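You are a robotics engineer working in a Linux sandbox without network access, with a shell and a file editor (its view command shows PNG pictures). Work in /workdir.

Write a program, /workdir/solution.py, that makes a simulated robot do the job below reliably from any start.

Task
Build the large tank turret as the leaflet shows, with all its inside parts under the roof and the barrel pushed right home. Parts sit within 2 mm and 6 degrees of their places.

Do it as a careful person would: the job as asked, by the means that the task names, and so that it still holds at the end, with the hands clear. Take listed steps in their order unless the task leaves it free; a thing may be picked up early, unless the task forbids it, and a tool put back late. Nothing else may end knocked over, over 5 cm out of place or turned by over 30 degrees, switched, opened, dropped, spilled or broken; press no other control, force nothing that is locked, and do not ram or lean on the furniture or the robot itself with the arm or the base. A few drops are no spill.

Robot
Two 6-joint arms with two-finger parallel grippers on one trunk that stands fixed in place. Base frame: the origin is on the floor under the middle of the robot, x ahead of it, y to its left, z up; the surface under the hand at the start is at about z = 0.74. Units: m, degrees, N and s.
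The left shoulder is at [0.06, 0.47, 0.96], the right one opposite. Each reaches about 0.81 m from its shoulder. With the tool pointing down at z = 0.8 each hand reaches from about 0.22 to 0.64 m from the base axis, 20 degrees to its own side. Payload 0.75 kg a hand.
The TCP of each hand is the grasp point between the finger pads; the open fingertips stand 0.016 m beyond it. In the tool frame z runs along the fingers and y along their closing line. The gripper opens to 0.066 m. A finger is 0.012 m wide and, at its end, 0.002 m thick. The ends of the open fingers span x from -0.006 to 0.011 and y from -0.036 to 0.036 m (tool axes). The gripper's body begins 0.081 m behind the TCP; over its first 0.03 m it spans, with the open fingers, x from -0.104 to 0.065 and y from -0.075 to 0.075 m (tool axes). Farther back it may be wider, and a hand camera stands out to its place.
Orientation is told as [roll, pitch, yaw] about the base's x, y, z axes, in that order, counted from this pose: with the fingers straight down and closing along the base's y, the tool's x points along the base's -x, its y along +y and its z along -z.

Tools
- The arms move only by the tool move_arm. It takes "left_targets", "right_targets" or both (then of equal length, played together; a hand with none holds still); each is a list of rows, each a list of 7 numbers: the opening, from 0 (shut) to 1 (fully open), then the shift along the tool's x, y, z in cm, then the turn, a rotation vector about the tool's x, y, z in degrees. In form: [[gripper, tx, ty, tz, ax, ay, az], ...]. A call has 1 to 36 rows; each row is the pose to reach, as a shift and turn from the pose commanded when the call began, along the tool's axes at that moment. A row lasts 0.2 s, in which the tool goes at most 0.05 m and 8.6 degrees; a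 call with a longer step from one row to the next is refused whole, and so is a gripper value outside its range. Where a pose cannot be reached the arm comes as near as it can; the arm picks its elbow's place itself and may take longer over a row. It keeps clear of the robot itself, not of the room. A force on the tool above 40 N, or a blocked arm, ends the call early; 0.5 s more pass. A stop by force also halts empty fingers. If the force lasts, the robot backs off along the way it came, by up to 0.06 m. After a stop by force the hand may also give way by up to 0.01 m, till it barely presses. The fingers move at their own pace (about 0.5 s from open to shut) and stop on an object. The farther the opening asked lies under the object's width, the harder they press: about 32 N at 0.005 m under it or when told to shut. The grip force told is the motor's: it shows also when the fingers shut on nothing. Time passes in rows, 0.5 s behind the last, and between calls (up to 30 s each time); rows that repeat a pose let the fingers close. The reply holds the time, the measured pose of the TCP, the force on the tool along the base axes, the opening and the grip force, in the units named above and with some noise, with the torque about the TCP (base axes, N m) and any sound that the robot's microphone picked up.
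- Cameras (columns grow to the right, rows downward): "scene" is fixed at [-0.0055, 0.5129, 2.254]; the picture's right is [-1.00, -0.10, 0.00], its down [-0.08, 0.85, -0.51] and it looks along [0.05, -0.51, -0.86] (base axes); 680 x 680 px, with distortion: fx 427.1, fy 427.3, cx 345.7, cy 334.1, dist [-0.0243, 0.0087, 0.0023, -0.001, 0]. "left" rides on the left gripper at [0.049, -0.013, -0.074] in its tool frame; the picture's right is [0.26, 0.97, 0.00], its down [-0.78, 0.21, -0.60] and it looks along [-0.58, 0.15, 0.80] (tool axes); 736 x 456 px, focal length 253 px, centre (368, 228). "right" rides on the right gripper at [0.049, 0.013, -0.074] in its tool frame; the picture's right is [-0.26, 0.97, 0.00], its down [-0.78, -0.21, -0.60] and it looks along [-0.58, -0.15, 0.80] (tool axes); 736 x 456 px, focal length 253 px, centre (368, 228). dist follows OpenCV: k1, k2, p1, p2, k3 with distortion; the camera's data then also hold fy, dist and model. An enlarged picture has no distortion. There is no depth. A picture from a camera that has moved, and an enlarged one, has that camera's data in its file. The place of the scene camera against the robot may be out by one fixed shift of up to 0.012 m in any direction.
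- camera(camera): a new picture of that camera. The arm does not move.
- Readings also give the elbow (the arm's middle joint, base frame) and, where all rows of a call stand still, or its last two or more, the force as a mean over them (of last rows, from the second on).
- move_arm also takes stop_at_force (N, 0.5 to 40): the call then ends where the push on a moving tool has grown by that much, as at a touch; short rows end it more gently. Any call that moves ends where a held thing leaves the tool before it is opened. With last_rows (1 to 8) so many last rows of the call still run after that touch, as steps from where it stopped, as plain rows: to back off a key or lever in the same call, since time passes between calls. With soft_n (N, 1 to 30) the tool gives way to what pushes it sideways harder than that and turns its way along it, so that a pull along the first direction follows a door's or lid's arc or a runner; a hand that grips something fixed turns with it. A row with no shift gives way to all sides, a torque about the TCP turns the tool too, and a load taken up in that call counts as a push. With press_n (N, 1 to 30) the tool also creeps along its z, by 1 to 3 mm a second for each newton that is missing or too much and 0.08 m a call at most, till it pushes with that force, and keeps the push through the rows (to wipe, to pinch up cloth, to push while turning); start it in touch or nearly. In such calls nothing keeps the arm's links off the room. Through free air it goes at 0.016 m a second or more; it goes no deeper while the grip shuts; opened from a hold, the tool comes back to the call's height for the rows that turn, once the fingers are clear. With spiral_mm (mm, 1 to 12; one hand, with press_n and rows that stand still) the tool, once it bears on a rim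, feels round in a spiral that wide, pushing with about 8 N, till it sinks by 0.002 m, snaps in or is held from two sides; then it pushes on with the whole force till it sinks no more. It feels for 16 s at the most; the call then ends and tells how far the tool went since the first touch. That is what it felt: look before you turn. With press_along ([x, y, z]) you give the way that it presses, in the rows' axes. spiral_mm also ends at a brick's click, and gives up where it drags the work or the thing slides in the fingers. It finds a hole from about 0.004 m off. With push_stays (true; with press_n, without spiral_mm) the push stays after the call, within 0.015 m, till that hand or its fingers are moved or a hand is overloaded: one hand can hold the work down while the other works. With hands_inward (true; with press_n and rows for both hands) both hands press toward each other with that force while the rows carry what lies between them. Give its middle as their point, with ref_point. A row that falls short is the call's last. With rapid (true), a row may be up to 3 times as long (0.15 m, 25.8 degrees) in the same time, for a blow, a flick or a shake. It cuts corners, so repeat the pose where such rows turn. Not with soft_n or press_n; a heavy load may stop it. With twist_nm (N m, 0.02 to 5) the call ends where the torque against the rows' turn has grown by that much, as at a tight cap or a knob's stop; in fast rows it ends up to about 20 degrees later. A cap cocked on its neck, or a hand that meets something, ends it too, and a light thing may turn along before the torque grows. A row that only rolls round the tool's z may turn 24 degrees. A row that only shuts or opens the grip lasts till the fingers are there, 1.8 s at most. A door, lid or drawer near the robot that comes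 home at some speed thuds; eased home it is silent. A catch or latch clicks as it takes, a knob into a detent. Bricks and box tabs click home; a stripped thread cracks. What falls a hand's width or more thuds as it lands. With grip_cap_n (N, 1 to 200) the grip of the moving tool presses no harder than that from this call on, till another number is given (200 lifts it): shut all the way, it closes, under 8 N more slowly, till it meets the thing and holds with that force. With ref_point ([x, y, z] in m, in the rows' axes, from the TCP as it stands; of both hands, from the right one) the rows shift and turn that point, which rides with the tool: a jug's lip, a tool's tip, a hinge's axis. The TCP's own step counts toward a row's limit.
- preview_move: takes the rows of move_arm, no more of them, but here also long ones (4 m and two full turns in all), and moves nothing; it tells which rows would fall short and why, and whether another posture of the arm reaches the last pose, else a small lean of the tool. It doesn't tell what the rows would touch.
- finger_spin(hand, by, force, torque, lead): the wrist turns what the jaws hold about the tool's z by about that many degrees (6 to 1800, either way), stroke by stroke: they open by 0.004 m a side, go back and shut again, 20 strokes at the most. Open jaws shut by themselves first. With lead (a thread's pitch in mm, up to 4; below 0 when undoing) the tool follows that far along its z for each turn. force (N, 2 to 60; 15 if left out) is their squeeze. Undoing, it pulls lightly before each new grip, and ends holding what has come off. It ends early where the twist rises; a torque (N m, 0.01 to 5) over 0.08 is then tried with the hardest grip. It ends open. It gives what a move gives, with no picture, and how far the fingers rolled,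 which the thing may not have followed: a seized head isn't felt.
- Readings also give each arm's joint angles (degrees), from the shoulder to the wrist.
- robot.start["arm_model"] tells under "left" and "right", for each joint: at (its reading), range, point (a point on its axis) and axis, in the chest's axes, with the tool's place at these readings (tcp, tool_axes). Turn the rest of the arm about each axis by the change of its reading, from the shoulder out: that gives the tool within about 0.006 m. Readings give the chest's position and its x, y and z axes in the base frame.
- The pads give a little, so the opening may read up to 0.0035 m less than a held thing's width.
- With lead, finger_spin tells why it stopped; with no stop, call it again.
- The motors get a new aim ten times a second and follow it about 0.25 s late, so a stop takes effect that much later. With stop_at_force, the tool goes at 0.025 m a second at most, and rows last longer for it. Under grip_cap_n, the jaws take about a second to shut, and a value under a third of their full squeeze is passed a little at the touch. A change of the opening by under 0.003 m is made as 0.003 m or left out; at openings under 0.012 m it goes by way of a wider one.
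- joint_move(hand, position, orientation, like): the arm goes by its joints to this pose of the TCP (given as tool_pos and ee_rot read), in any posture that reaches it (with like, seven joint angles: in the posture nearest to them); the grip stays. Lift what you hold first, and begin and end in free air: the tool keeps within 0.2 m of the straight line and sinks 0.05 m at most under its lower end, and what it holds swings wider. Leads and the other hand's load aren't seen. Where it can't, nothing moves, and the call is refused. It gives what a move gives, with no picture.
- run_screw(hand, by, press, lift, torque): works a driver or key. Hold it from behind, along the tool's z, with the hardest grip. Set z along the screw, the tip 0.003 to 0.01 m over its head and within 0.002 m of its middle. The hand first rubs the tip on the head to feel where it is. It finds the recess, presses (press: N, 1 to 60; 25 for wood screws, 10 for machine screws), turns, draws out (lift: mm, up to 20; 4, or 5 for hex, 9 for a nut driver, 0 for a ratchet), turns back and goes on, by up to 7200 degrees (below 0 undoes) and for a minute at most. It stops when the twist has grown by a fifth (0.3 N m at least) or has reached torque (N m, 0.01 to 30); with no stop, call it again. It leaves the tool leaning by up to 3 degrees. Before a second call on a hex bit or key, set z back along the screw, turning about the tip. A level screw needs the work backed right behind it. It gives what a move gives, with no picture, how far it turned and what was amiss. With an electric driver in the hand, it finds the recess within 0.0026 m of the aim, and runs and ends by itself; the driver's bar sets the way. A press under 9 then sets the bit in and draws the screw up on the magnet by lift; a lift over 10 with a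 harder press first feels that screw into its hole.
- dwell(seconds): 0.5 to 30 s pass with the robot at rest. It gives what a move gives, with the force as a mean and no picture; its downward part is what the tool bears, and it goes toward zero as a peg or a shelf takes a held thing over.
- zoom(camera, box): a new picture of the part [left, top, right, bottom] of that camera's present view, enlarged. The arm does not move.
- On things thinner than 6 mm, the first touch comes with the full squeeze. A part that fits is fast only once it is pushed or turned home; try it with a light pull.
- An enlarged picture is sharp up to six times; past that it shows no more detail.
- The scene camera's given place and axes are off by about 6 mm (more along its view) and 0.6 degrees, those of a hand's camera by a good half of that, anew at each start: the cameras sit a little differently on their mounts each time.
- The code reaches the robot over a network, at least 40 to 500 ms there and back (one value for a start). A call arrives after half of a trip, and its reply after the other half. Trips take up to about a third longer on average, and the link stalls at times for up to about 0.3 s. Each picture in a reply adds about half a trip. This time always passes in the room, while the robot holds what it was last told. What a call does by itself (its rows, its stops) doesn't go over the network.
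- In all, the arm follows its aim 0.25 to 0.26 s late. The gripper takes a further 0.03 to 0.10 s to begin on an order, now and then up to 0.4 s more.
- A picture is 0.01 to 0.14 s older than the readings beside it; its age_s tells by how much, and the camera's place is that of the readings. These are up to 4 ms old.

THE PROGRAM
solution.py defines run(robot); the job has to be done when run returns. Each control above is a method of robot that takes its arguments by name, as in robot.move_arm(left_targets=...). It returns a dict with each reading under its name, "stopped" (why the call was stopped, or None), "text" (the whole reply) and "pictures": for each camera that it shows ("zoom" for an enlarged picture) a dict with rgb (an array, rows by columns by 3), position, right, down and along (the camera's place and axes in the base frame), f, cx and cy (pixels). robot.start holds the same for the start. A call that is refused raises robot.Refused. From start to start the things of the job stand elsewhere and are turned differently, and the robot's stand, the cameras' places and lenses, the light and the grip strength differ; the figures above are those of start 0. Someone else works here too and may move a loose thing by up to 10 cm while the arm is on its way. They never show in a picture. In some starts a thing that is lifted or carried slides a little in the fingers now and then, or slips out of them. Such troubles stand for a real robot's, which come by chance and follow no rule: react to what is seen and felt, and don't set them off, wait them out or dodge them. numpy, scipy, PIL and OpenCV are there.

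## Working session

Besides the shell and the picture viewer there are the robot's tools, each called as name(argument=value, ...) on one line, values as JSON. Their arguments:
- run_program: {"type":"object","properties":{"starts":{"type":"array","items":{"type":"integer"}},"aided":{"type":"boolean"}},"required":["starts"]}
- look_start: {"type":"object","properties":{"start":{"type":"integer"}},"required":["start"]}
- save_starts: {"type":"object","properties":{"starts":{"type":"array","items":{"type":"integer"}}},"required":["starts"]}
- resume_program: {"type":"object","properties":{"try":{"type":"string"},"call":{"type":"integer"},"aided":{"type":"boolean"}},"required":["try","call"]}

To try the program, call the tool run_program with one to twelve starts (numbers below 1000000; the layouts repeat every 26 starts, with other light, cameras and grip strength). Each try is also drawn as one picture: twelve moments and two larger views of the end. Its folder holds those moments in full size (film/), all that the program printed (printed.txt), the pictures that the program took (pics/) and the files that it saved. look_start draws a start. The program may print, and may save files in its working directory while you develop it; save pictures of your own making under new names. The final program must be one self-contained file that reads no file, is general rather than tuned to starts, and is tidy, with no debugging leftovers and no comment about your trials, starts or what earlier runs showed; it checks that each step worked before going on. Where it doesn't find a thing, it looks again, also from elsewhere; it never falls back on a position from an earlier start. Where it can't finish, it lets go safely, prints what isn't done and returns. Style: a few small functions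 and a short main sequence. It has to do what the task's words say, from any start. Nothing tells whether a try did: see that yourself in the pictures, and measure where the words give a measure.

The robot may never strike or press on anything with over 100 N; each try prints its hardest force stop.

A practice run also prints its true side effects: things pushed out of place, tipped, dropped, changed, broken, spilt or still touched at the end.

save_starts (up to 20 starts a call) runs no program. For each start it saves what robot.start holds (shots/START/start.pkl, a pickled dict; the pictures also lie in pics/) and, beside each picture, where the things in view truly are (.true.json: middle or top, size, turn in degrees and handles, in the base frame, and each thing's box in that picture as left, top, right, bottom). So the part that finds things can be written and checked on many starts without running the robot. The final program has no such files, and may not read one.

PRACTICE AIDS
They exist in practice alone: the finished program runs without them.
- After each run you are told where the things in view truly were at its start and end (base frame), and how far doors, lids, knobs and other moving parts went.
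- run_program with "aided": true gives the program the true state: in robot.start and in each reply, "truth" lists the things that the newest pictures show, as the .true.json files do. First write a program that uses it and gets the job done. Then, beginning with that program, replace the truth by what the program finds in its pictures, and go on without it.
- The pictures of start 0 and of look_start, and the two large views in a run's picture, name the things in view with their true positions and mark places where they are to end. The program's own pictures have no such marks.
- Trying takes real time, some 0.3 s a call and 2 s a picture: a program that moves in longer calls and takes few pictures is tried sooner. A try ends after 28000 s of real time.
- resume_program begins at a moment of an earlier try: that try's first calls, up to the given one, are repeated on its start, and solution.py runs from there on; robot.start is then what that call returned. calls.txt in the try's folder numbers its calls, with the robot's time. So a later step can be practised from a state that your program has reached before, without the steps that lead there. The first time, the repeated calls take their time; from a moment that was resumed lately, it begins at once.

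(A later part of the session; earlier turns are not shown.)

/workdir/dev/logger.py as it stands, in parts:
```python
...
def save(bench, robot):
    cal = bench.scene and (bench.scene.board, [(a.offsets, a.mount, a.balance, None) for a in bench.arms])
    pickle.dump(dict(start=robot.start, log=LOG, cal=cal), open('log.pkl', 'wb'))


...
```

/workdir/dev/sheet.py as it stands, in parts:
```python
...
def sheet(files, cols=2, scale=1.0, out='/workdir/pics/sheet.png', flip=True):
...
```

View /workdir/pics/preroof0.png

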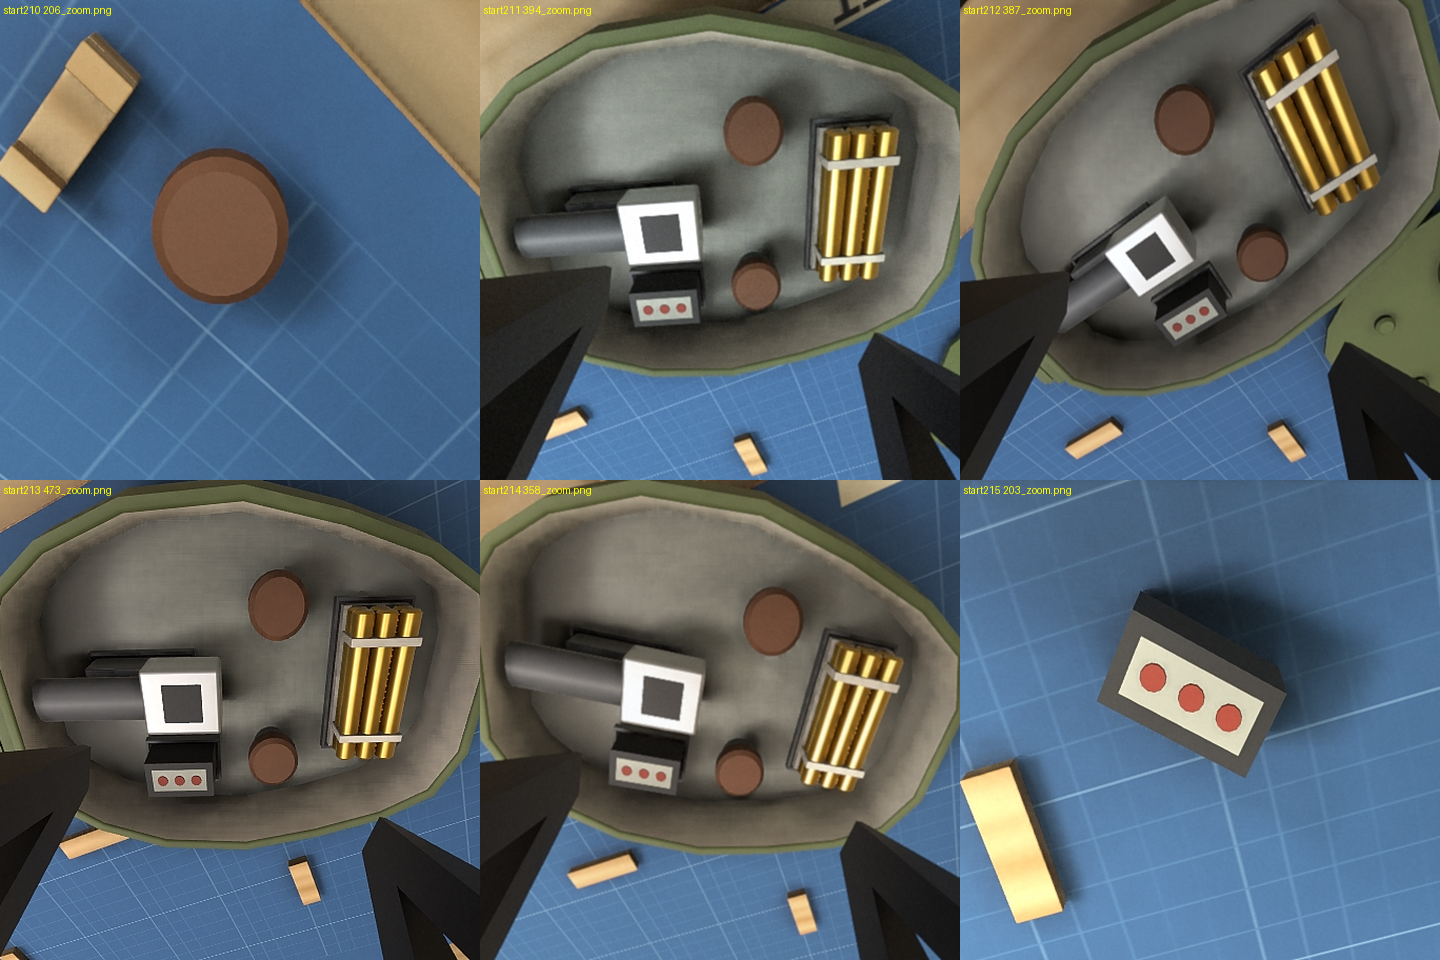

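View /workdir/pics/preroof1.png

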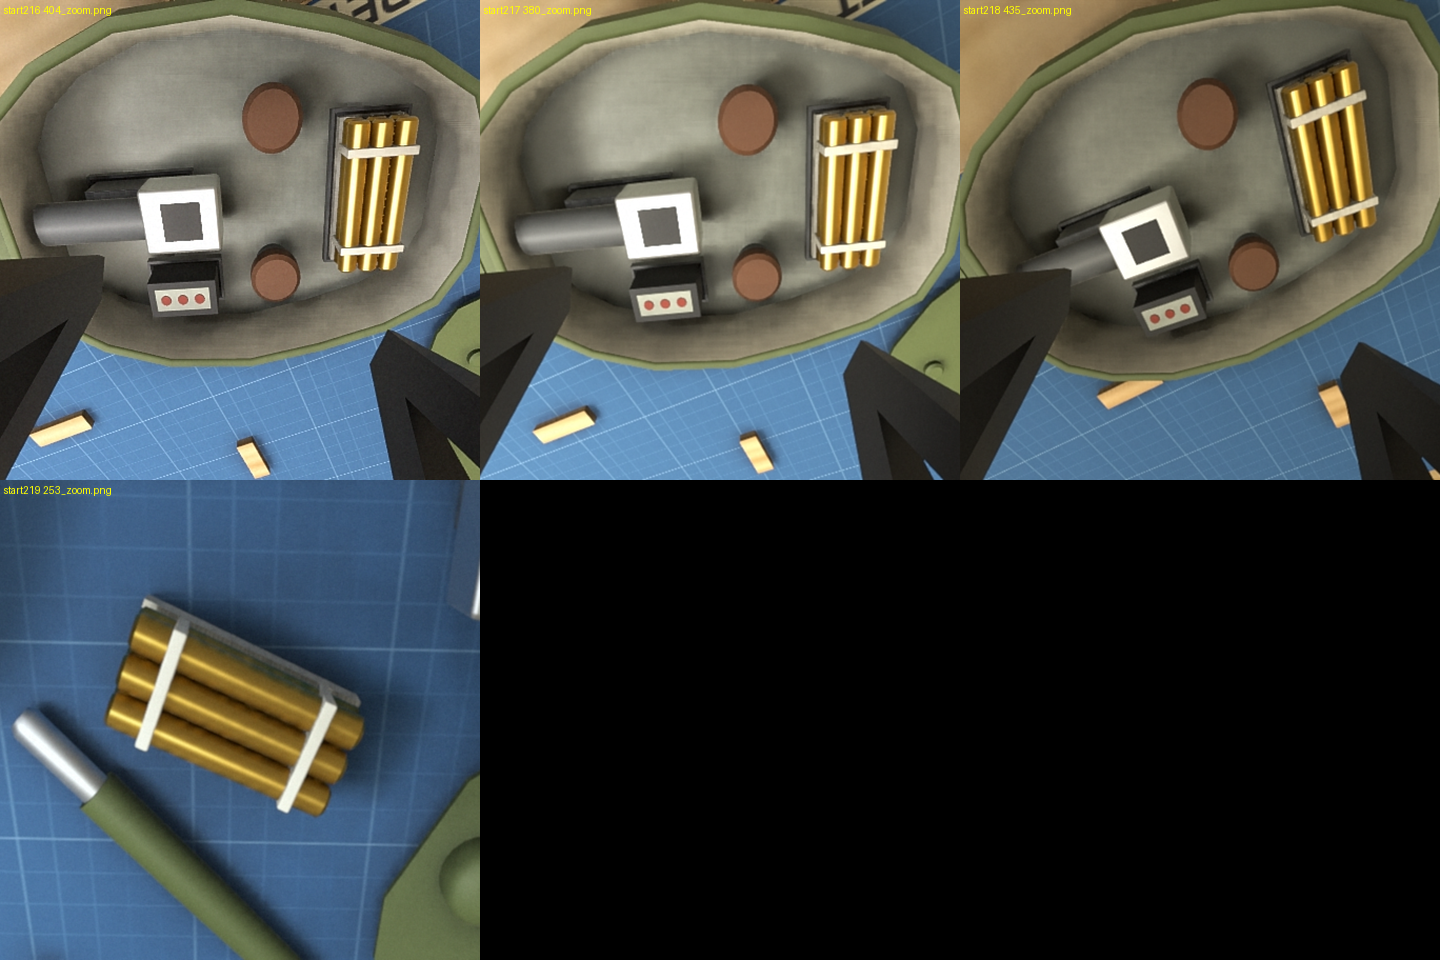

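View /workdir/pics/sheet.png

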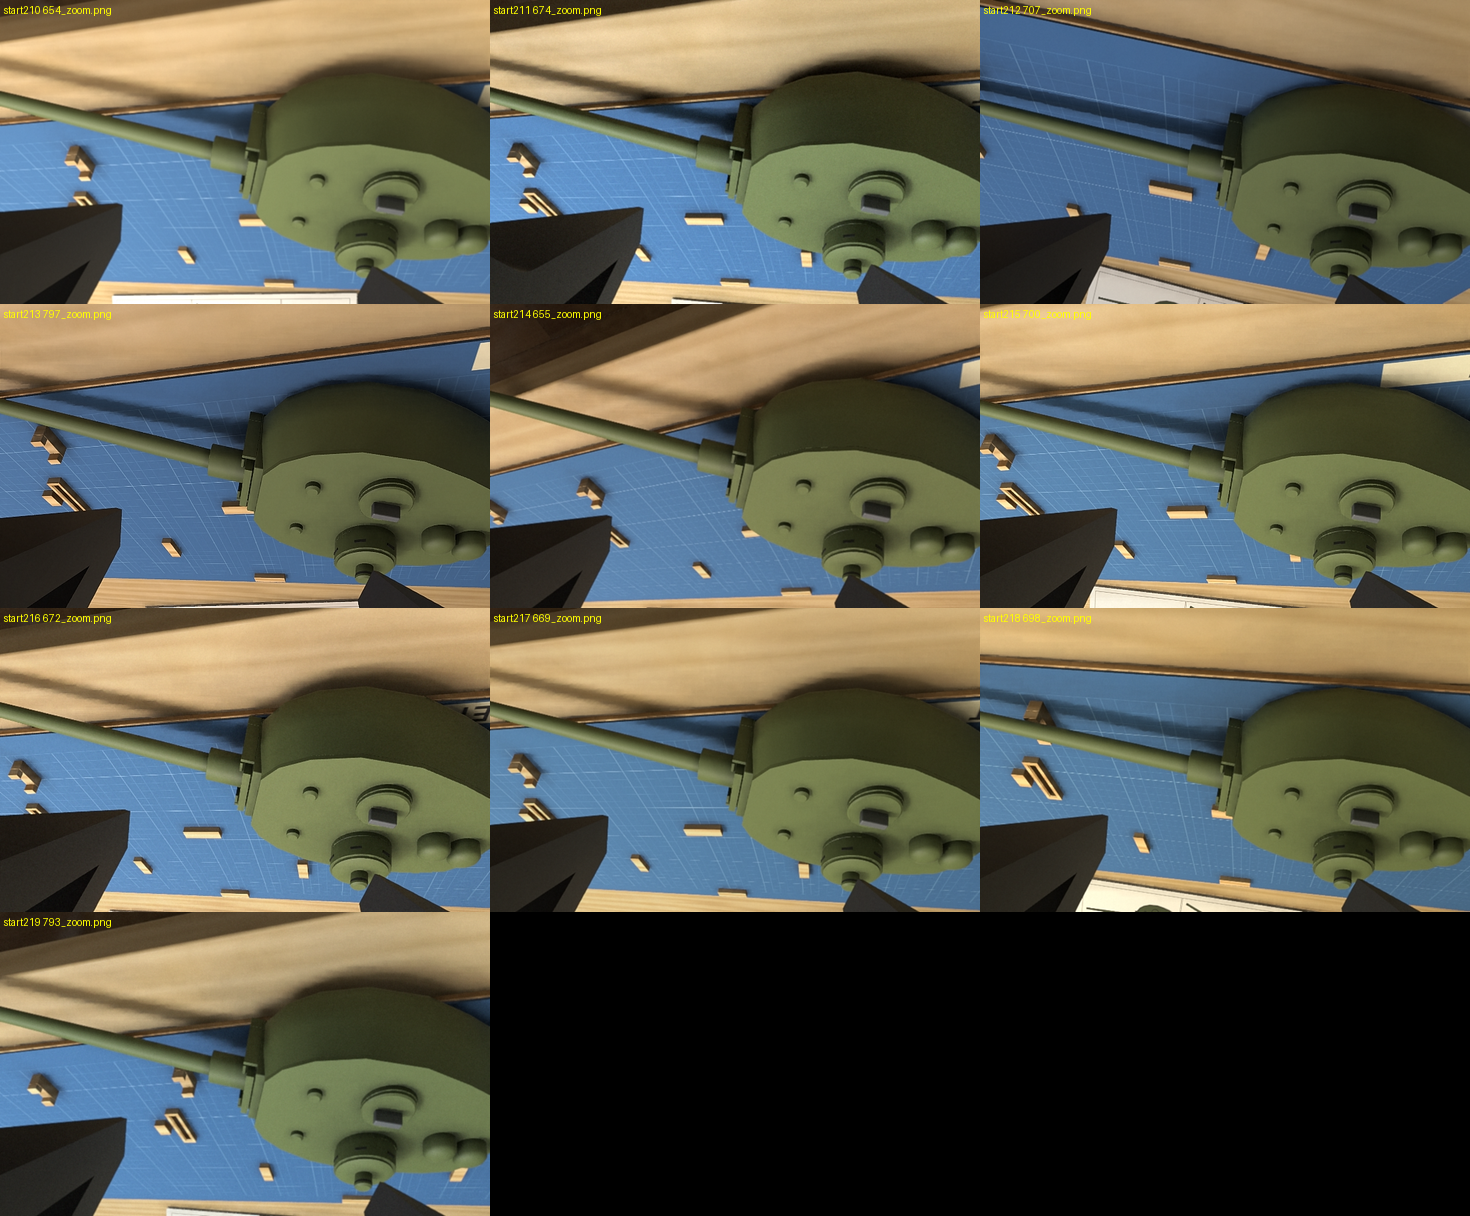

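```bash
cd /workdir; cat > dev/some.py <<'E'
"some.py run:pic ..."
from PIL import Image,ImageDraw
import numpy as np,sys,glob
ims=[]
for a in sys.argv[1:]:
    r,ns=a.split(':')
    for n in ns.split(','):
        f=glob.glob(f"/workdir/runs/{r.replace('_','_start')}/pics/{int(n):03d}_*.png")[0]
        im=Image.open(f).convert('RGB').resize((490,304)); ImageDraw.Draw(im).text((4,4),f'{r} {n}',fill=(255,255,0)); ims.append(np.array(im))
ims+=[0*ims[0]]*(-len(ims)%3)
Image.fromarray(np.vstack([np.hstack(ims[k:k+3]) for k in range(0,len(ims),3)])).save('/workdir/pics/sheet.png')
E
python3 dev/some.py 048_210:377 048_215:428 048_219:461 048_214:403,415,433 048_219:188,201,253
```

```text
(no output)
```

View /workdir/pics/sheet.png

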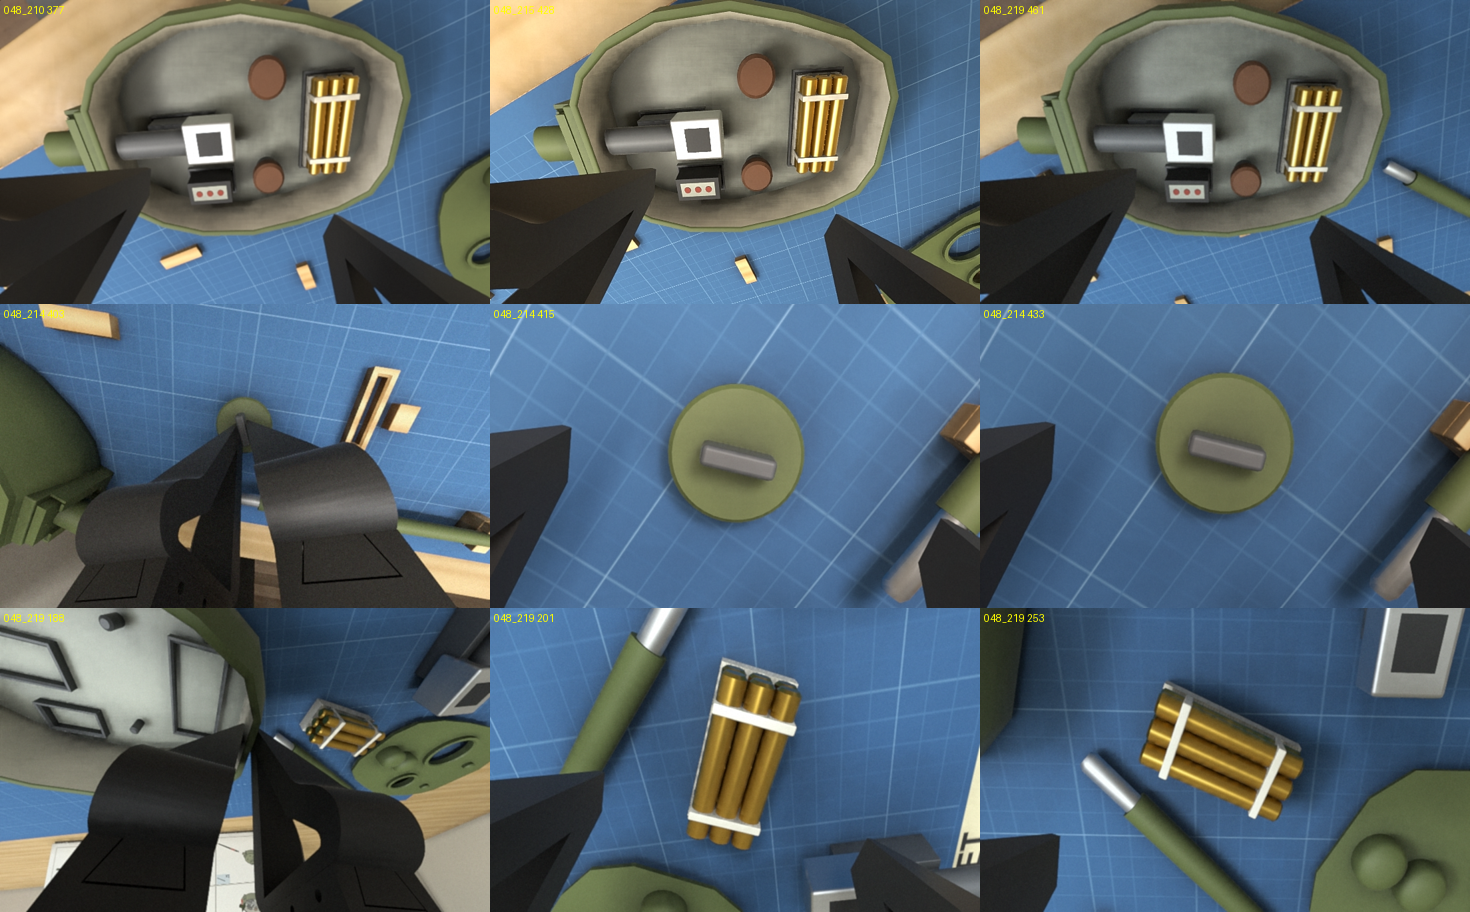

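run_program(starts=[220,221,222,223,224,225,226,227,230,231])

```text
start 220: the program ran to its end; ended at 1460 s after 680 calls; force stops 0; side effects: none; picture: runs/049_start220/film.png
truly, at the start (base frame, m): model breech middle [0.393, 0.375, 0.766], turned 104.0 degrees; model radio middle [0.421, 0.059, 0.761], turned -41.0 degrees; stowage rack middle [0.643, 0.201, 0.763], turned -162.0 degrees; round turret seat middle [0.405, 0.204, 0.761], turned -166.0 degrees; round turret seat middle [0.401, 0.112, 0.761], turned -18.0 degrees; turret roof middle [0.604, 0.378, 0.76], turned -109.0 degrees; turret cupola middle [0.559, -0.364, 0.759], turned 157.0 degrees; wide cupola hatch middle [0.598, -0.25, 0.758], turned 51.0 degrees; small roof hatch middle [0.378, -0.27, 0.755], turned -86.0 degrees; turret mantlet middle [0.607, -0.107, 0.763], turned 60.0 degrees; model barrel middle [0.423, -0.163, 0.764], turned -90.0 degrees; turret project board middle [0.535, 0.0, 0.752], turned -90.0 degrees; large turret shell middle [0.59, 0.049, 0.773], turned -90.0 degrees
truly, at the end (base frame, m): turret roof middle [0.449, 0.223, 0.804], turned -119.0 degrees; turret cupola middle [0.474, 0.211, 0.81], turned -120.0 degrees; wide cupola hatch middle [0.474, 0.211, 0.825], turned 46.0 degrees; small roof hatch middle [0.422, 0.231, 0.808], turned 61.0 degrees; turret mantlet middle [0.395, 0.127, 0.775], turned -119.0 degrees; model barrel middle [0.342, 0.031, 0.769], turned -119.0 degrees; large turret shell middle [0.447, 0.218, 0.773], turned -119.0 degrees
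the rack is no longer where it was
the turret is built

start 221: the program ran to its end; ended at 1753 s after 758 calls; force stops 0; side effects: none; picture: runs/049_start221/film.png
truly, at the start (base frame, m): model breech middle [0.293, 0.345, 0.766], turned 118.0 degrees; model radio middle [0.408, 0.318, 0.761], turned 87.0 degrees; stowage rack middle [0.369, -0.05, 0.763], turned 29.0 degrees; round turret seat middle [0.327, 0.156, 0.761], turned -25.0 degrees; round turret seat middle [0.294, 0.041, 0.761], turned -113.0 degrees; turret roof middle [0.465, 0.211, 0.76], turned -4.0 degrees; turret cupola middle [0.4, -0.427, 0.759], turned 91.0 degrees; wide cupola hatch middle [0.456, -0.274, 0.758], turned 169.0 degrees; small roof hatch middle [0.523, -0.194, 0.757], turned 159.0 degrees; turret mantlet middle [0.279, -0.187, 0.759], turned 16.0 degrees; model barrel middle [0.323, -0.213, 0.764], turned -90.0 degrees; large turret shell middle [0.49, -0.001, 0.773], turned -90.0 degrees; turret project board middle [0.435, -0.05, 0.752], turned -90.0 degrees; turret leaflet middle [0.698, -0.03, 0.873], turned -89.0 degrees
truly, at the end (base frame, m): turret roof middle [0.354, 0.218, 0.804], turned -101.0 degrees; turret cupola middle [0.38, 0.215, 0.81], turned -41.0 degrees; wide cupola hatch middle [0.38, 0.215, 0.825], turned -10.0 degrees; small roof hatch middle [0.325, 0.218, 0.808], turned -101.0 degrees; turret mantlet middle [0.333, 0.111, 0.775], turned -101.0 degrees; model barrel middle [0.312, 0.003, 0.768], turned -101.0 degrees; large turret shell middle [0.353, 0.214, 0.773], turned -101.0 degrees; turret project board middle [0.435, -0.05, 0.752], turned -90.0 degrees
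the rack is no longer where it was
the mantlet is not in its place
the turret is built

start 222: the program ran to its end; ended at 1493 s after 655 calls; force stops 0; side effects: none; picture: runs/049_start222/film.png
truly, at the start (base frame, m): model breech middle [0.44, 0.36, 0.766], turned 130.0 degrees; model radio middle [0.532, 0.207, 0.761], turned -149.0 degrees; stowage rack middle [0.432, 0.216, 0.763], turned 52.0 degrees; round turret seat middle [0.348, 0.378, 0.761], turned 48.0 degrees; round turret seat middle [0.434, -0.1, 0.761], turned -55.0 degrees; turret roof middle [0.575, 0.334, 0.76], turned -4.0 degrees; turret cupola middle [0.492, -0.224, 0.759], turned 28.0 degrees; wide cupola hatch middle [0.489, -0.336, 0.758], turned -73.0 degrees; small roof hatch middle [0.362, -0.285, 0.757], turned 140.0 degrees; turret mantlet middle [0.532, -0.111, 0.763], turned 177.0 degrees; model barrel middle [0.351, -0.108, 0.754], turned -65.0 degrees; turret project board middle [0.485, 0.0, 0.752], turned -90.0 degrees; large turret shell middle [0.54, 0.049, 0.773], turned -90.0 degrees
truly, at the end (base frame, m): turret roof middle [0.395, 0.205, 0.804], turned -110.0 degrees; turret cupola middle [0.421, 0.197, 0.81], turned -50.0 degrees; wide cupola hatch middle [0.421, 0.197, 0.825], turned -23.0 degrees; small roof hatch middle [0.367, 0.209, 0.808], turned -110.0 degrees; turret mantlet middle [0.357, 0.101, 0.775], turned -110.0 degrees; model barrel middle [0.319, -0.001, 0.769], turned -110.0 degrees; large turret shell middle [0.393, 0.2, 0.773], turned -110.0 degrees
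the small hatch is no longer where it was
the turret is built

start 223: the program ran to its end; ended at 1460 s after 635 calls; force stops 0; side effects: none; picture: runs/049_start223/film.png
truly, at the start (base frame, m): model breech middle [0.444, 0.327, 0.766], turned 114.0 degrees; model radio middle [0.543, 0.166, 0.761], turned 156.0 degrees; stowage rack middle [0.447, 0.196, 0.763], turned 131.0 degrees; round turret seat middle [0.634, 0.144, 0.761], turned 42.0 degrees; round turret seat middle [0.591, -0.243, 0.761], turned 33.0 degrees; turret roof middle [0.666, 0.281, 0.76], turned 11.0 degrees; turret cupola middle [0.479, -0.326, 0.759], turned 81.0 degrees; wide cupola hatch middle [0.525, -0.424, 0.758], turned 154.0 degrees; small roof hatch middle [0.389, -0.419, 0.757], turned -76.0 degrees; turret mantlet middle [0.427, 0.041, 0.763], turned 121.0 degrees; model barrel middle [0.423, -0.213, 0.764], turned -90.0 degrees; turret project board middle [0.535, -0.05, 0.752], turned -90.0 degrees; large turret shell middle [0.59, -0.001, 0.773], turned -90.0 degrees
truly, at the end (base frame, m): turret roof middle [0.444, 0.19, 0.804], turned -122.0 degrees; turret cupola middle [0.468, 0.176, 0.81], turned 118.0 degrees; wide cupola hatch middle [0.467, 0.176, 0.825], turned -141.0 degrees; small roof hatch middle [0.418, 0.199, 0.808], turned -119.0 degrees; turret mantlet middle [0.386, 0.097, 0.775], turned -122.0 degrees; model barrel middle [0.327, 0.004, 0.769], turned -122.0 degrees; large turret shell middle [0.442, 0.186, 0.773], turned -122.0 degrees
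the wide hatch is no longer where it was
the turret is built

start 224: the program ran to its end; ended at 1664 s after 726 calls; force stops 0; side effects: none; picture: runs/049_start224/film.png
truly, at the start (base frame, m): model breech middle [0.381, 0.104, 0.766], turned 172.0 degrees; model radio middle [0.477, 0.215, 0.761], turned 101.0 degrees; stowage rack middle [0.476, -0.009, 0.763], turned -35.0 degrees; round turret seat middle [0.37, 0.178, 0.753], turned -80.0 degrees; round turret seat middle [0.491, 0.274, 0.761], turned -87.0 degrees; turret roof middle [0.661, 0.294, 0.76], turned -36.0 degrees; turret cupola middle [0.583, -0.361, 0.759], turned -38.0 degrees; wide cupola hatch middle [0.5, -0.458, 0.755], turned 121.0 degrees; small roof hatch middle [0.409, -0.414, 0.757], turned 57.0 degrees; turret mantlet middle [0.617, -0.24, 0.763], turned 81.0 degrees; model barrel middle [0.389, -0.095, 0.754], turned -100.0 degrees; turret project board middle [0.535, -0.05, 0.752], turned -90.0 degrees; large turret shell middle [0.59, -0.001, 0.773], turned -90.0 degrees
truly, at the end (base frame, m): turret roof middle [0.454, 0.218, 0.804], turned -119.0 degrees; turret cupola middle [0.478, 0.206, 0.81], turned -59.0 degrees; wide cupola hatch middle [0.477, 0.206, 0.825], turned -171.0 degrees; small roof hatch middle [0.427, 0.226, 0.808], turned -119.0 degrees; turret mantlet middle [0.4, 0.122, 0.775], turned -120.0 degrees; model barrel middle [0.345, 0.027, 0.769], turned -120.0 degrees; large turret shell middle [0.451, 0.214, 0.773], turned -120.0 degrees
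the turret is built

start 225: the program ran to its end; ended at 1368 s after 645 calls; force stops 0; side effects: none; picture: runs/049_start225/film.png
truly, at the start (base frame, m): model breech middle [0.365, 0.144, 0.766], turned -111.0 degrees; model radio middle [0.41, 0.374, 0.761], turned 3.0 degrees; stowage rack middle [0.365, 0.059, 0.763], turned 77.0 degrees; round turret seat middle [0.326, 0.0, 0.753], turned 11.0 degrees; round turret seat middle [0.357, 0.381, 0.761], turned 0.0 degrees; turret roof middle [0.573, 0.305, 0.76], turned -78.0 degrees; turret cupola middle [0.532, -0.315, 0.759], turned -25.0 degrees; wide cupola hatch middle [0.424, -0.438, 0.75], turned 14.0 degrees; small roof hatch middle [0.325, -0.259, 0.754], turned -58.0 degrees; turret mantlet middle [0.483, -0.098, 0.763], turned 155.0 degrees; model barrel middle [0.373, -0.163, 0.764], turned -90.0 degrees; turret project board middle [0.485, 0.0, 0.752], turned -90.0 degrees; large turret shell middle [0.54, 0.049, 0.773], turned -90.0 degrees
truly, at the end (base frame, m): turret roof middle [0.396, 0.23, 0.804], turned -109.0 degrees; turret cupola middle [0.422, 0.223, 0.81], turned -112.0 degrees; wide cupola hatch middle [0.421, 0.223, 0.825], turned -65.0 degrees; small roof hatch middle [0.368, 0.234, 0.808], turned -109.0 degrees; turret mantlet middle [0.36, 0.127, 0.775], turned -109.0 degrees; model barrel middle [0.324, 0.023, 0.769], turned -109.0 degrees; large turret shell middle [0.395, 0.226, 0.773], turned -109.0 degrees
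the wide hatch is no longer where it was
the turret is built

start 226: the program ran to its end; ended at 1246 s after 462 calls; force stops 17, the hardest at 40 N; side effects: cast mantlet is still touched; cast board is still touched; picture: runs/049_start226/film.png
truly, at the start (base frame, m): model breech middle [0.461, 0.392, 0.766], turned -120.0 degrees; model radio middle [0.324, 0.294, 0.758], turned -42.0 degrees; stowage rack middle [0.447, 0.219, 0.763], turned 155.0 degrees; round turret seat middle [0.322, 0.014, 0.753], turned 116.0 degrees; round turret seat middle [0.523, -0.089, 0.761], turned 13.0 degrees; turret roof middle [0.599, 0.311, 0.76], turned 172.0 degrees; turret cupola middle [0.534, -0.29, 0.759], turned -17.0 degrees; wide cupola hatch middle [0.462, -0.345, 0.758], turned -127.0 degrees; small roof hatch middle [0.355, -0.414, 0.75], turned -63.0 degrees; turret mantlet middle [0.423, 0.024, 0.763], turned -64.0 degrees; model barrel middle [0.39, -0.186, 0.754], turned -38.0 degrees; turret project board middle [0.485, 0.0, 0.752], turned -90.0 degrees; large turret shell middle [0.54, 0.049, 0.773], turned -90.0 degrees
truly, at the end (base frame, m): model breech middle [0.375, 0.168, 0.77], turned -110.0 degrees; model radio middle [0.415, 0.171, 0.765], turned 70.0 degrees; stowage rack middle [0.409, 0.26, 0.767], turned -110.0 degrees; round turret seat middle [0.367, 0.233, 0.765], turned -90.0 degrees; round turret seat middle [0.423, 0.212, 0.765], turned 66.0 degrees; turret roof middle [0.6, 0.312, 0.76], turned 172.0 degrees; turret cupola middle [0.535, -0.288, 0.759], turned -17.0 degrees; wide cupola hatch middle [0.463, -0.344, 0.758], turned -126.0 degrees; small roof hatch middle [0.355, -0.413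, 0.75], turned -66.0 degrees; turret mantlet middle [0.43, 0.026, 0.785], turned -66.0 degrees; model barrel middle [0.391, -0.185, 0.754], turned -38.0 degrees; turret project board middle [0.486, 0.001, 0.752], turned -90.0 degrees; large turret shell middle [0.389, 0.205, 0.773], turned -110.0 degrees; turret leaflet middle [0.797, -0.011, 0.873], turned -98.0 degrees
 was stopped: stopped in row 7 (right hand): the force on the tool passed its limit at 40 N (the readings are from after the stop); the commanded pose is now the measured one
the right arm was stopped: stopped in row 7 (right hand): the force on the tool passed its limit at 40 N (the readings are from after the stop); the commanded pose is now the measured one
the right arm was stopped: stopped in row 7 (right hand): the force on the tool passed its limit at 40 N (the readings are from after the stop); the commanded pose is now the measured one
the right arm was stopped: stopped in row 8 (right hand): the force on the tool passed its limit at 40 N (the readings are from after the stop); the commanded pose is now the measured one
the right arm was stopped: stopped in row 7 (right hand): the force on the tool passed its limit at 40 N (the readings are from after the stop); the commanded pose is now the measured one
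the right arm was stopped: stopped in row 7 (right hand): the force on the tool passed its limit at 40 N (the readings are from after the stop); the commanded pose is now the measured one
the right arm was stopped: stopped in row 7 (right hand): the force on the tool passed its limit at 40 N (the readings are from after the stop); the commanded pose is now the measured one
the right arm was stopped: stopped in row 7 (right hand): the force on the tool passed its limit at 40 N (the readings are from after the stop); the commanded pose is now the measured one
the right arm was stopped: stopped in row 7 (right hand): the force on the tool passed its limit at 40 N (the readings are from after the stop); the commanded pose is now the measured one
the right arm was stopped: stopped in row 8 (right hand): the force on the tool passed its limit at 40 N (the readings are from after the stop); the commanded pose is now the measured one
the right arm was stopped: stopped in row 7 (right hand): the force on the tool passed its limit at 40 N (the readings are from after the stop); the commanded pose is now the measured one
the right arm was stopped: stopped in row 8 (right hand): the force on the tool passed its limit at 40 N (the readings are from after the stop); the commanded pose is now the measured one
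the right arm was stopped: stopped in row 9 (right hand): the force on the tool passed its limit at 40 N (the readings are from after the stop); the commanded pose is now the measured one
not built in: mantlet, roof, small hatch, cupola, wide hatch, barrel

start 227: the program ran to its end; ended at 1586 s after 667 calls; force stops 0; side effects: none; picture: runs/049_start227/film.png
truly, at the start (base frame, m): model breech middle [0.525, 0.317, 0.766], turned -164.0 degrees; model radio middle [0.399, 0.359, 0.761], turned 140.0 degrees; stowage rack middle [0.37, 0.222, 0.759], turned 4.0 degrees; round turret seat middle [0.466, 0.27, 0.761], turned -5.0 degrees; round turret seat middle [0.44, 0.091, 0.761], turned -65.0 degrees; turret roof middle [0.662, 0.453, 0.758], turned -25.0 degrees; turret cupola middle [0.526, -0.31, 0.756], turned 98.0 degrees; wide cupola hatch middle [0.474, -0.23, 0.758], turned -44.0 degrees; small roof hatch middle [0.547, -0.118, 0.757], turned -56.0 degrees; turret mantlet middle [0.587, -0.036, 0.763], turned -28.0 degrees; model barrel middle [0.347, -0.021, 0.746], turned -103.0 degrees; turret project board middle [0.535, 0.1, 0.752], turned -90.0 degrees
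truly, at the end (base frame, m): turret roof middle [0.454, 0.23, 0.804], turned -119.0 degrees; turret cupola middle [0.479, 0.219, 0.81], turned 61.0 degrees; wide cupola hatch middle [0.478, 0.219, 0.825], turned -81.0 degrees; small roof hatch middle [0.427, 0.238, 0.808], turned -120.0 degrees; turret mantlet middle [0.401, 0.134, 0.775], turned -119.0 degrees; model barrel middle [0.347, 0.038, 0.769], turned -119.0 degrees; large turret shell middle [0.452, 0.226, 0.773], turned -119.0 degrees
the right arm was stopped: stopped in row 4 (right hand): the held thing left the tool; the commanded pose is now the measured one
the turret is built

start 230: the program ran to its end; ended at 1685 s after 726 calls; force stops 0; side effects: none; picture: runs/049_start230/film.png
truly, at the start (base frame, m): model breech middle [0.686, 0.232, 0.751], turned 69.0 degrees; model radio middle [0.336, 0.296, 0.761], turned -9.0 degrees; stowage rack middle [0.448, 0.146, 0.763], turned -131.0 degrees; round turret seat middle [0.448, -0.109, 0.761], turned -89.0 degrees; round turret seat middle [0.325, 0.12, 0.753], turned -165.0 degrees; turret roof middle [0.478, 0.329, 0.76], turned 52.0 degrees; turret cupola middle [0.519, -0.362, 0.759], turned 48.0 degrees; wide cupola hatch middle [0.491, -0.272, 0.758], turned -167.0 degrees; small roof hatch middle [0.581, -0.166, 0.757], turned 13.0 degrees; turret mantlet middle [0.499, -0.174, 0.763], turned 37.0 degrees; model barrel middle [0.396, -0.161, 0.754], turned -92.0 degrees; turret project board middle [0.485, -0.05, 0.752], turned -90.0 degrees; large turret shell middle [0.54, -0.001, 0.773], turned -90.0 degrees
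truly, at the end (base frame, m): turret roof middle [0.399, 0.154, 0.804], turned -110.0 degrees; turret cupola middle [0.425, 0.147, 0.81], turned 10.0 degrees; wide cupola hatch middle [0.425, 0.147, 0.825], turned -177.0 degrees; small roof hatch middle [0.371, 0.158, 0.808], turned 69.0 degrees; turret mantlet middle [0.361, 0.051, 0.775], turned -110.0 degrees; model barrel middle [0.324, -0.052, 0.769], turned -110.0 degrees; large turret shell middle [0.397, 0.15, 0.773], turned -110.0 degrees
the turret is built

start 231: the program ran to its end; ended at 1472 s after 632 calls; force stops 0; side effects: none; picture: runs/049_start231/film.png
truly, at the start (base frame, m): model breech middle [0.36, 0.285, 0.766], turned 87.0 degrees; model radio middle [0.32, 0.15, 0.757], turned -5.0 degrees; stowage rack middle [0.347, 0.07, 0.763], turned 0.0 degrees; round turret seat middle [0.577, -0.177, 0.761], turned -37.0 degrees; round turret seat middle [0.441, -0.007, 0.761], turned -10.0 degrees; turret roof middle [0.51, 0.272, 0.76], turned -69.0 degrees; turret cupola middle [0.551, -0.307, 0.759], turned -146.0 degrees; wide cupola hatch middle [0.469, -0.445, 0.758], turned -77.0 degrees; small roof hatch middle [0.327, -0.364, 0.754], turned 46.0 degrees; turret mantlet middle [0.428, -0.071, 0.763], turned 101.0 degrees; model barrel middle [0.373, -0.213, 0.764], turned -90.0 degrees; large turret shell middle [0.54, -0.001, 0.773], turned -90.0 degrees; turret project board middle [0.485, -0.05, 0.752], turned -90.0 degrees
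truly, at the end (base frame, m): turret roof middle [0.391, 0.147, 0.804], turned -110.0 degrees; turret cupola middle [0.417, 0.14, 0.81], turned 130.0 degrees; wide cupola hatch middle [0.417, 0.14, 0.825], turned 15.0 degrees; small roof hatch middle [0.363, 0.151, 0.808], turned -107.0 degrees; turret mantlet middle [0.354, 0.043, 0.775], turned -110.0 degrees; model barrel middle [0.318, -0.06, 0.769], turned -110.0 degrees; large turret shell middle [0.389, 0.142, 0.773], turned -110.0 degrees
the turret is built
```

```bash
cd /workdir; cut -c1-200 runs/049_start226/printed.txt | uniq -c; ls runs/049_start226/pics | grep png | sed 's/.png//' | tr '\n' ' ' | tail -c 500; echo; sed -n 300,462p runs/049_start226/calls.txt | tr '\n' ';' | sed 's/ s move_arm//g'
```

```text
      1 the right arm was stopped: out of reach
      1 the right arm was stopped: stopped in row 7 (right hand): the force on the tool passed its limit at 40 N (the readings are from after the stop); the commanded pose is now the measured one
      1 the right arm was stopped: stopped in row 8 (right hand): the force on the tool passed its limit at 40 N (the readings are from after the stop); the commanded pose is now the measured one
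      1 the right arm was stopped: stopped in row 6 (right hand): the force on the tool passed its limit at 40 N (the readings are from after the stop); the commanded pose is now the measured one
      4 the right arm was stopped: stopped in row 7 (right hand): the force on the tool passed its limit at 40 N (the readings are from after the stop); the commanded pose is now the measured one
      1 the right arm was stopped: stopped in row 8 (right hand): the force on the tool passed its limit at 40 N (the readings are from after the stop); the commanded pose is now the measured one
      5 the right arm was stopped: stopped in row 7 (right hand): the force on the tool passed its limit at 40 N (the readings are from after the stop); the commanded pose is now the measured one
      1 the right arm was stopped: stopped in row 8 (right hand): the force on the tool passed its limit at 40 N (the readings are from after the stop); the commanded pose is now the measured one
      1 the right arm was stopped: stopped in row 7 (right hand): the force on the tool passed its limit at 40 N (the readings are from after the stop); the commanded pose is now the measured one
      1 the right arm was stopped: stopped in row 8 (right hand): the force on the tool passed its limit at 40 N (the readings are from after the stop); the commanded pose is now the measured one
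      1 the right arm was stopped: stopped in row 9 (right hand): the force on the tool passed its limit at 40 N (the readings are from after the stop); the commanded pose is now the measured one
      1 not built in: mantlet, roof, small hatch, cupola, wide hatch, barrel
right 031_right 034_right 036_right 039_right 044_zoom 047_zoom 051_zoom 056_zoom 060_zoom 063_zoom 065_zoom 069_zoom 072_zoom 076_zoom 080_zoom 083_zoom 086_zoom 095_left 099_left 110_zoom 123_left 128_left 137_zoom 145_left 150_left 153_left 164_left 178_left 180_zoom 190_left 195_left 199_left 214_left 218_zoom 229_right 234_right 243_zoom 253_left 257_left 260_left 273_left 276_zoom 285_left 288_left 290_left 302_left 304_zoom 311_left 316_left 319_left 328_left 333_zoom 345_right 350_right 
300 753.4;301 755.3;302 757.2;303 757.4 s camera;304 760.5;305 768.4;306 770.2;307 773.1;308 773.3 s camera;309 774.7;310 776.4;311 777.3 s joint_move;312 779.2;313 782.4;314 789.1;315 790.1 s joint_move;316 797.5;317 800.4;318 802.4;319 804.0;320 805.0 s joint_move;321 806.9;322 809.5;323 816.9;324 817.8 s joint_move;325 825.2;326 828.0;327 830.2;328 831.9;329 832.8 s joint_move;330 834.8;331 837.4;332 844.7;333 845.7 s joint_move;334 853.1;335 855.8;336 857.7;337 859.3;338 860.4 s joint_move;339 862.3;340 864.9;341 872.2;342 873.2 s joint_move;343 880.6;344 883.3;345 885.3;346 887.0;347 887.9 s joint_move;348 890.0;349 892.6;350 899.9;351 900.9 s joint_move;352 908.3;353 911.0;354 913.0;355 914.6;356 915.5 s joint_move;357 917.4;358 920.0;359 927.4;360 928.4 s joint_move;361 935.8;362 938.6;363 940.7;364 942.3;365 943.2 s joint_move;366 945.1;367 947.8;368 955.1;369 956.0 s joint_move;370 963.4;371 966.3;372 968.4;373 970.0;374 971.0 s joint_move;375 972.9;376 975.5;377 982.8;378 983.8 s joint_move;379 991.2;380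 993.9;381 996.1;382 997.7;383 998.6 s joint_move;384 1000.5;385 1003.2;386 1010.5;387 1011.5 s joint_move;388 1018.9;389 1021.6;390 1023.6;391 1025.2;392 1026.2 s joint_move;393 1028.1;394 1030.7;395 1038.1;396 1039.0 s joint_move;397 1046.4;398 1049.1;399 1051.2;400 1052.8;401 1053.7 s joint_move;402 1055.7;403 1058.3;404 1065.6;405 1066.6 s joint_move;406 1074.0;407 1076.8;408 1078.9;409 1080.5;410 1081.5 s joint_move;411 1083.4;412 1086.0;413 1093.5;414 1094.5 s joint_move;415 1101.8;416 1104.6;417 1106.7;418 1108.3;419 1109.2 s joint_move;420 1111.2;421 1113.8;422 1121.1;423 1122.1 s joint_move;424 1129.5;425 1132.2;426 1134.3;427 1135.9;428 1136.9 s joint_move;429 1138.8;430 1141.5;431 1148.8;432 1149.8 s joint_move;433 1157.2;434 1160.1;435 1162.3;436 1163.9;437 1164.9 s joint_move;438 1166.8;439 1169.4;440 1176.8;441 1177.7 s joint_move;442 1185.2;443 1187.9;444 1190.0;445 1191.6;446 1192.5 s joint_move;447 1194.4;448 1197.0;449 1204.4;450 1205.3 s joint_move;451 1212.9;452 1215.8;453 1218.0;454 1219.7;455 1220.6 s joint_move;456 1222.6;457 1225.2;458 1232.5;459 1233.5 s joint_move;460 1241.0;461 1243.8;462 1246.3;
```

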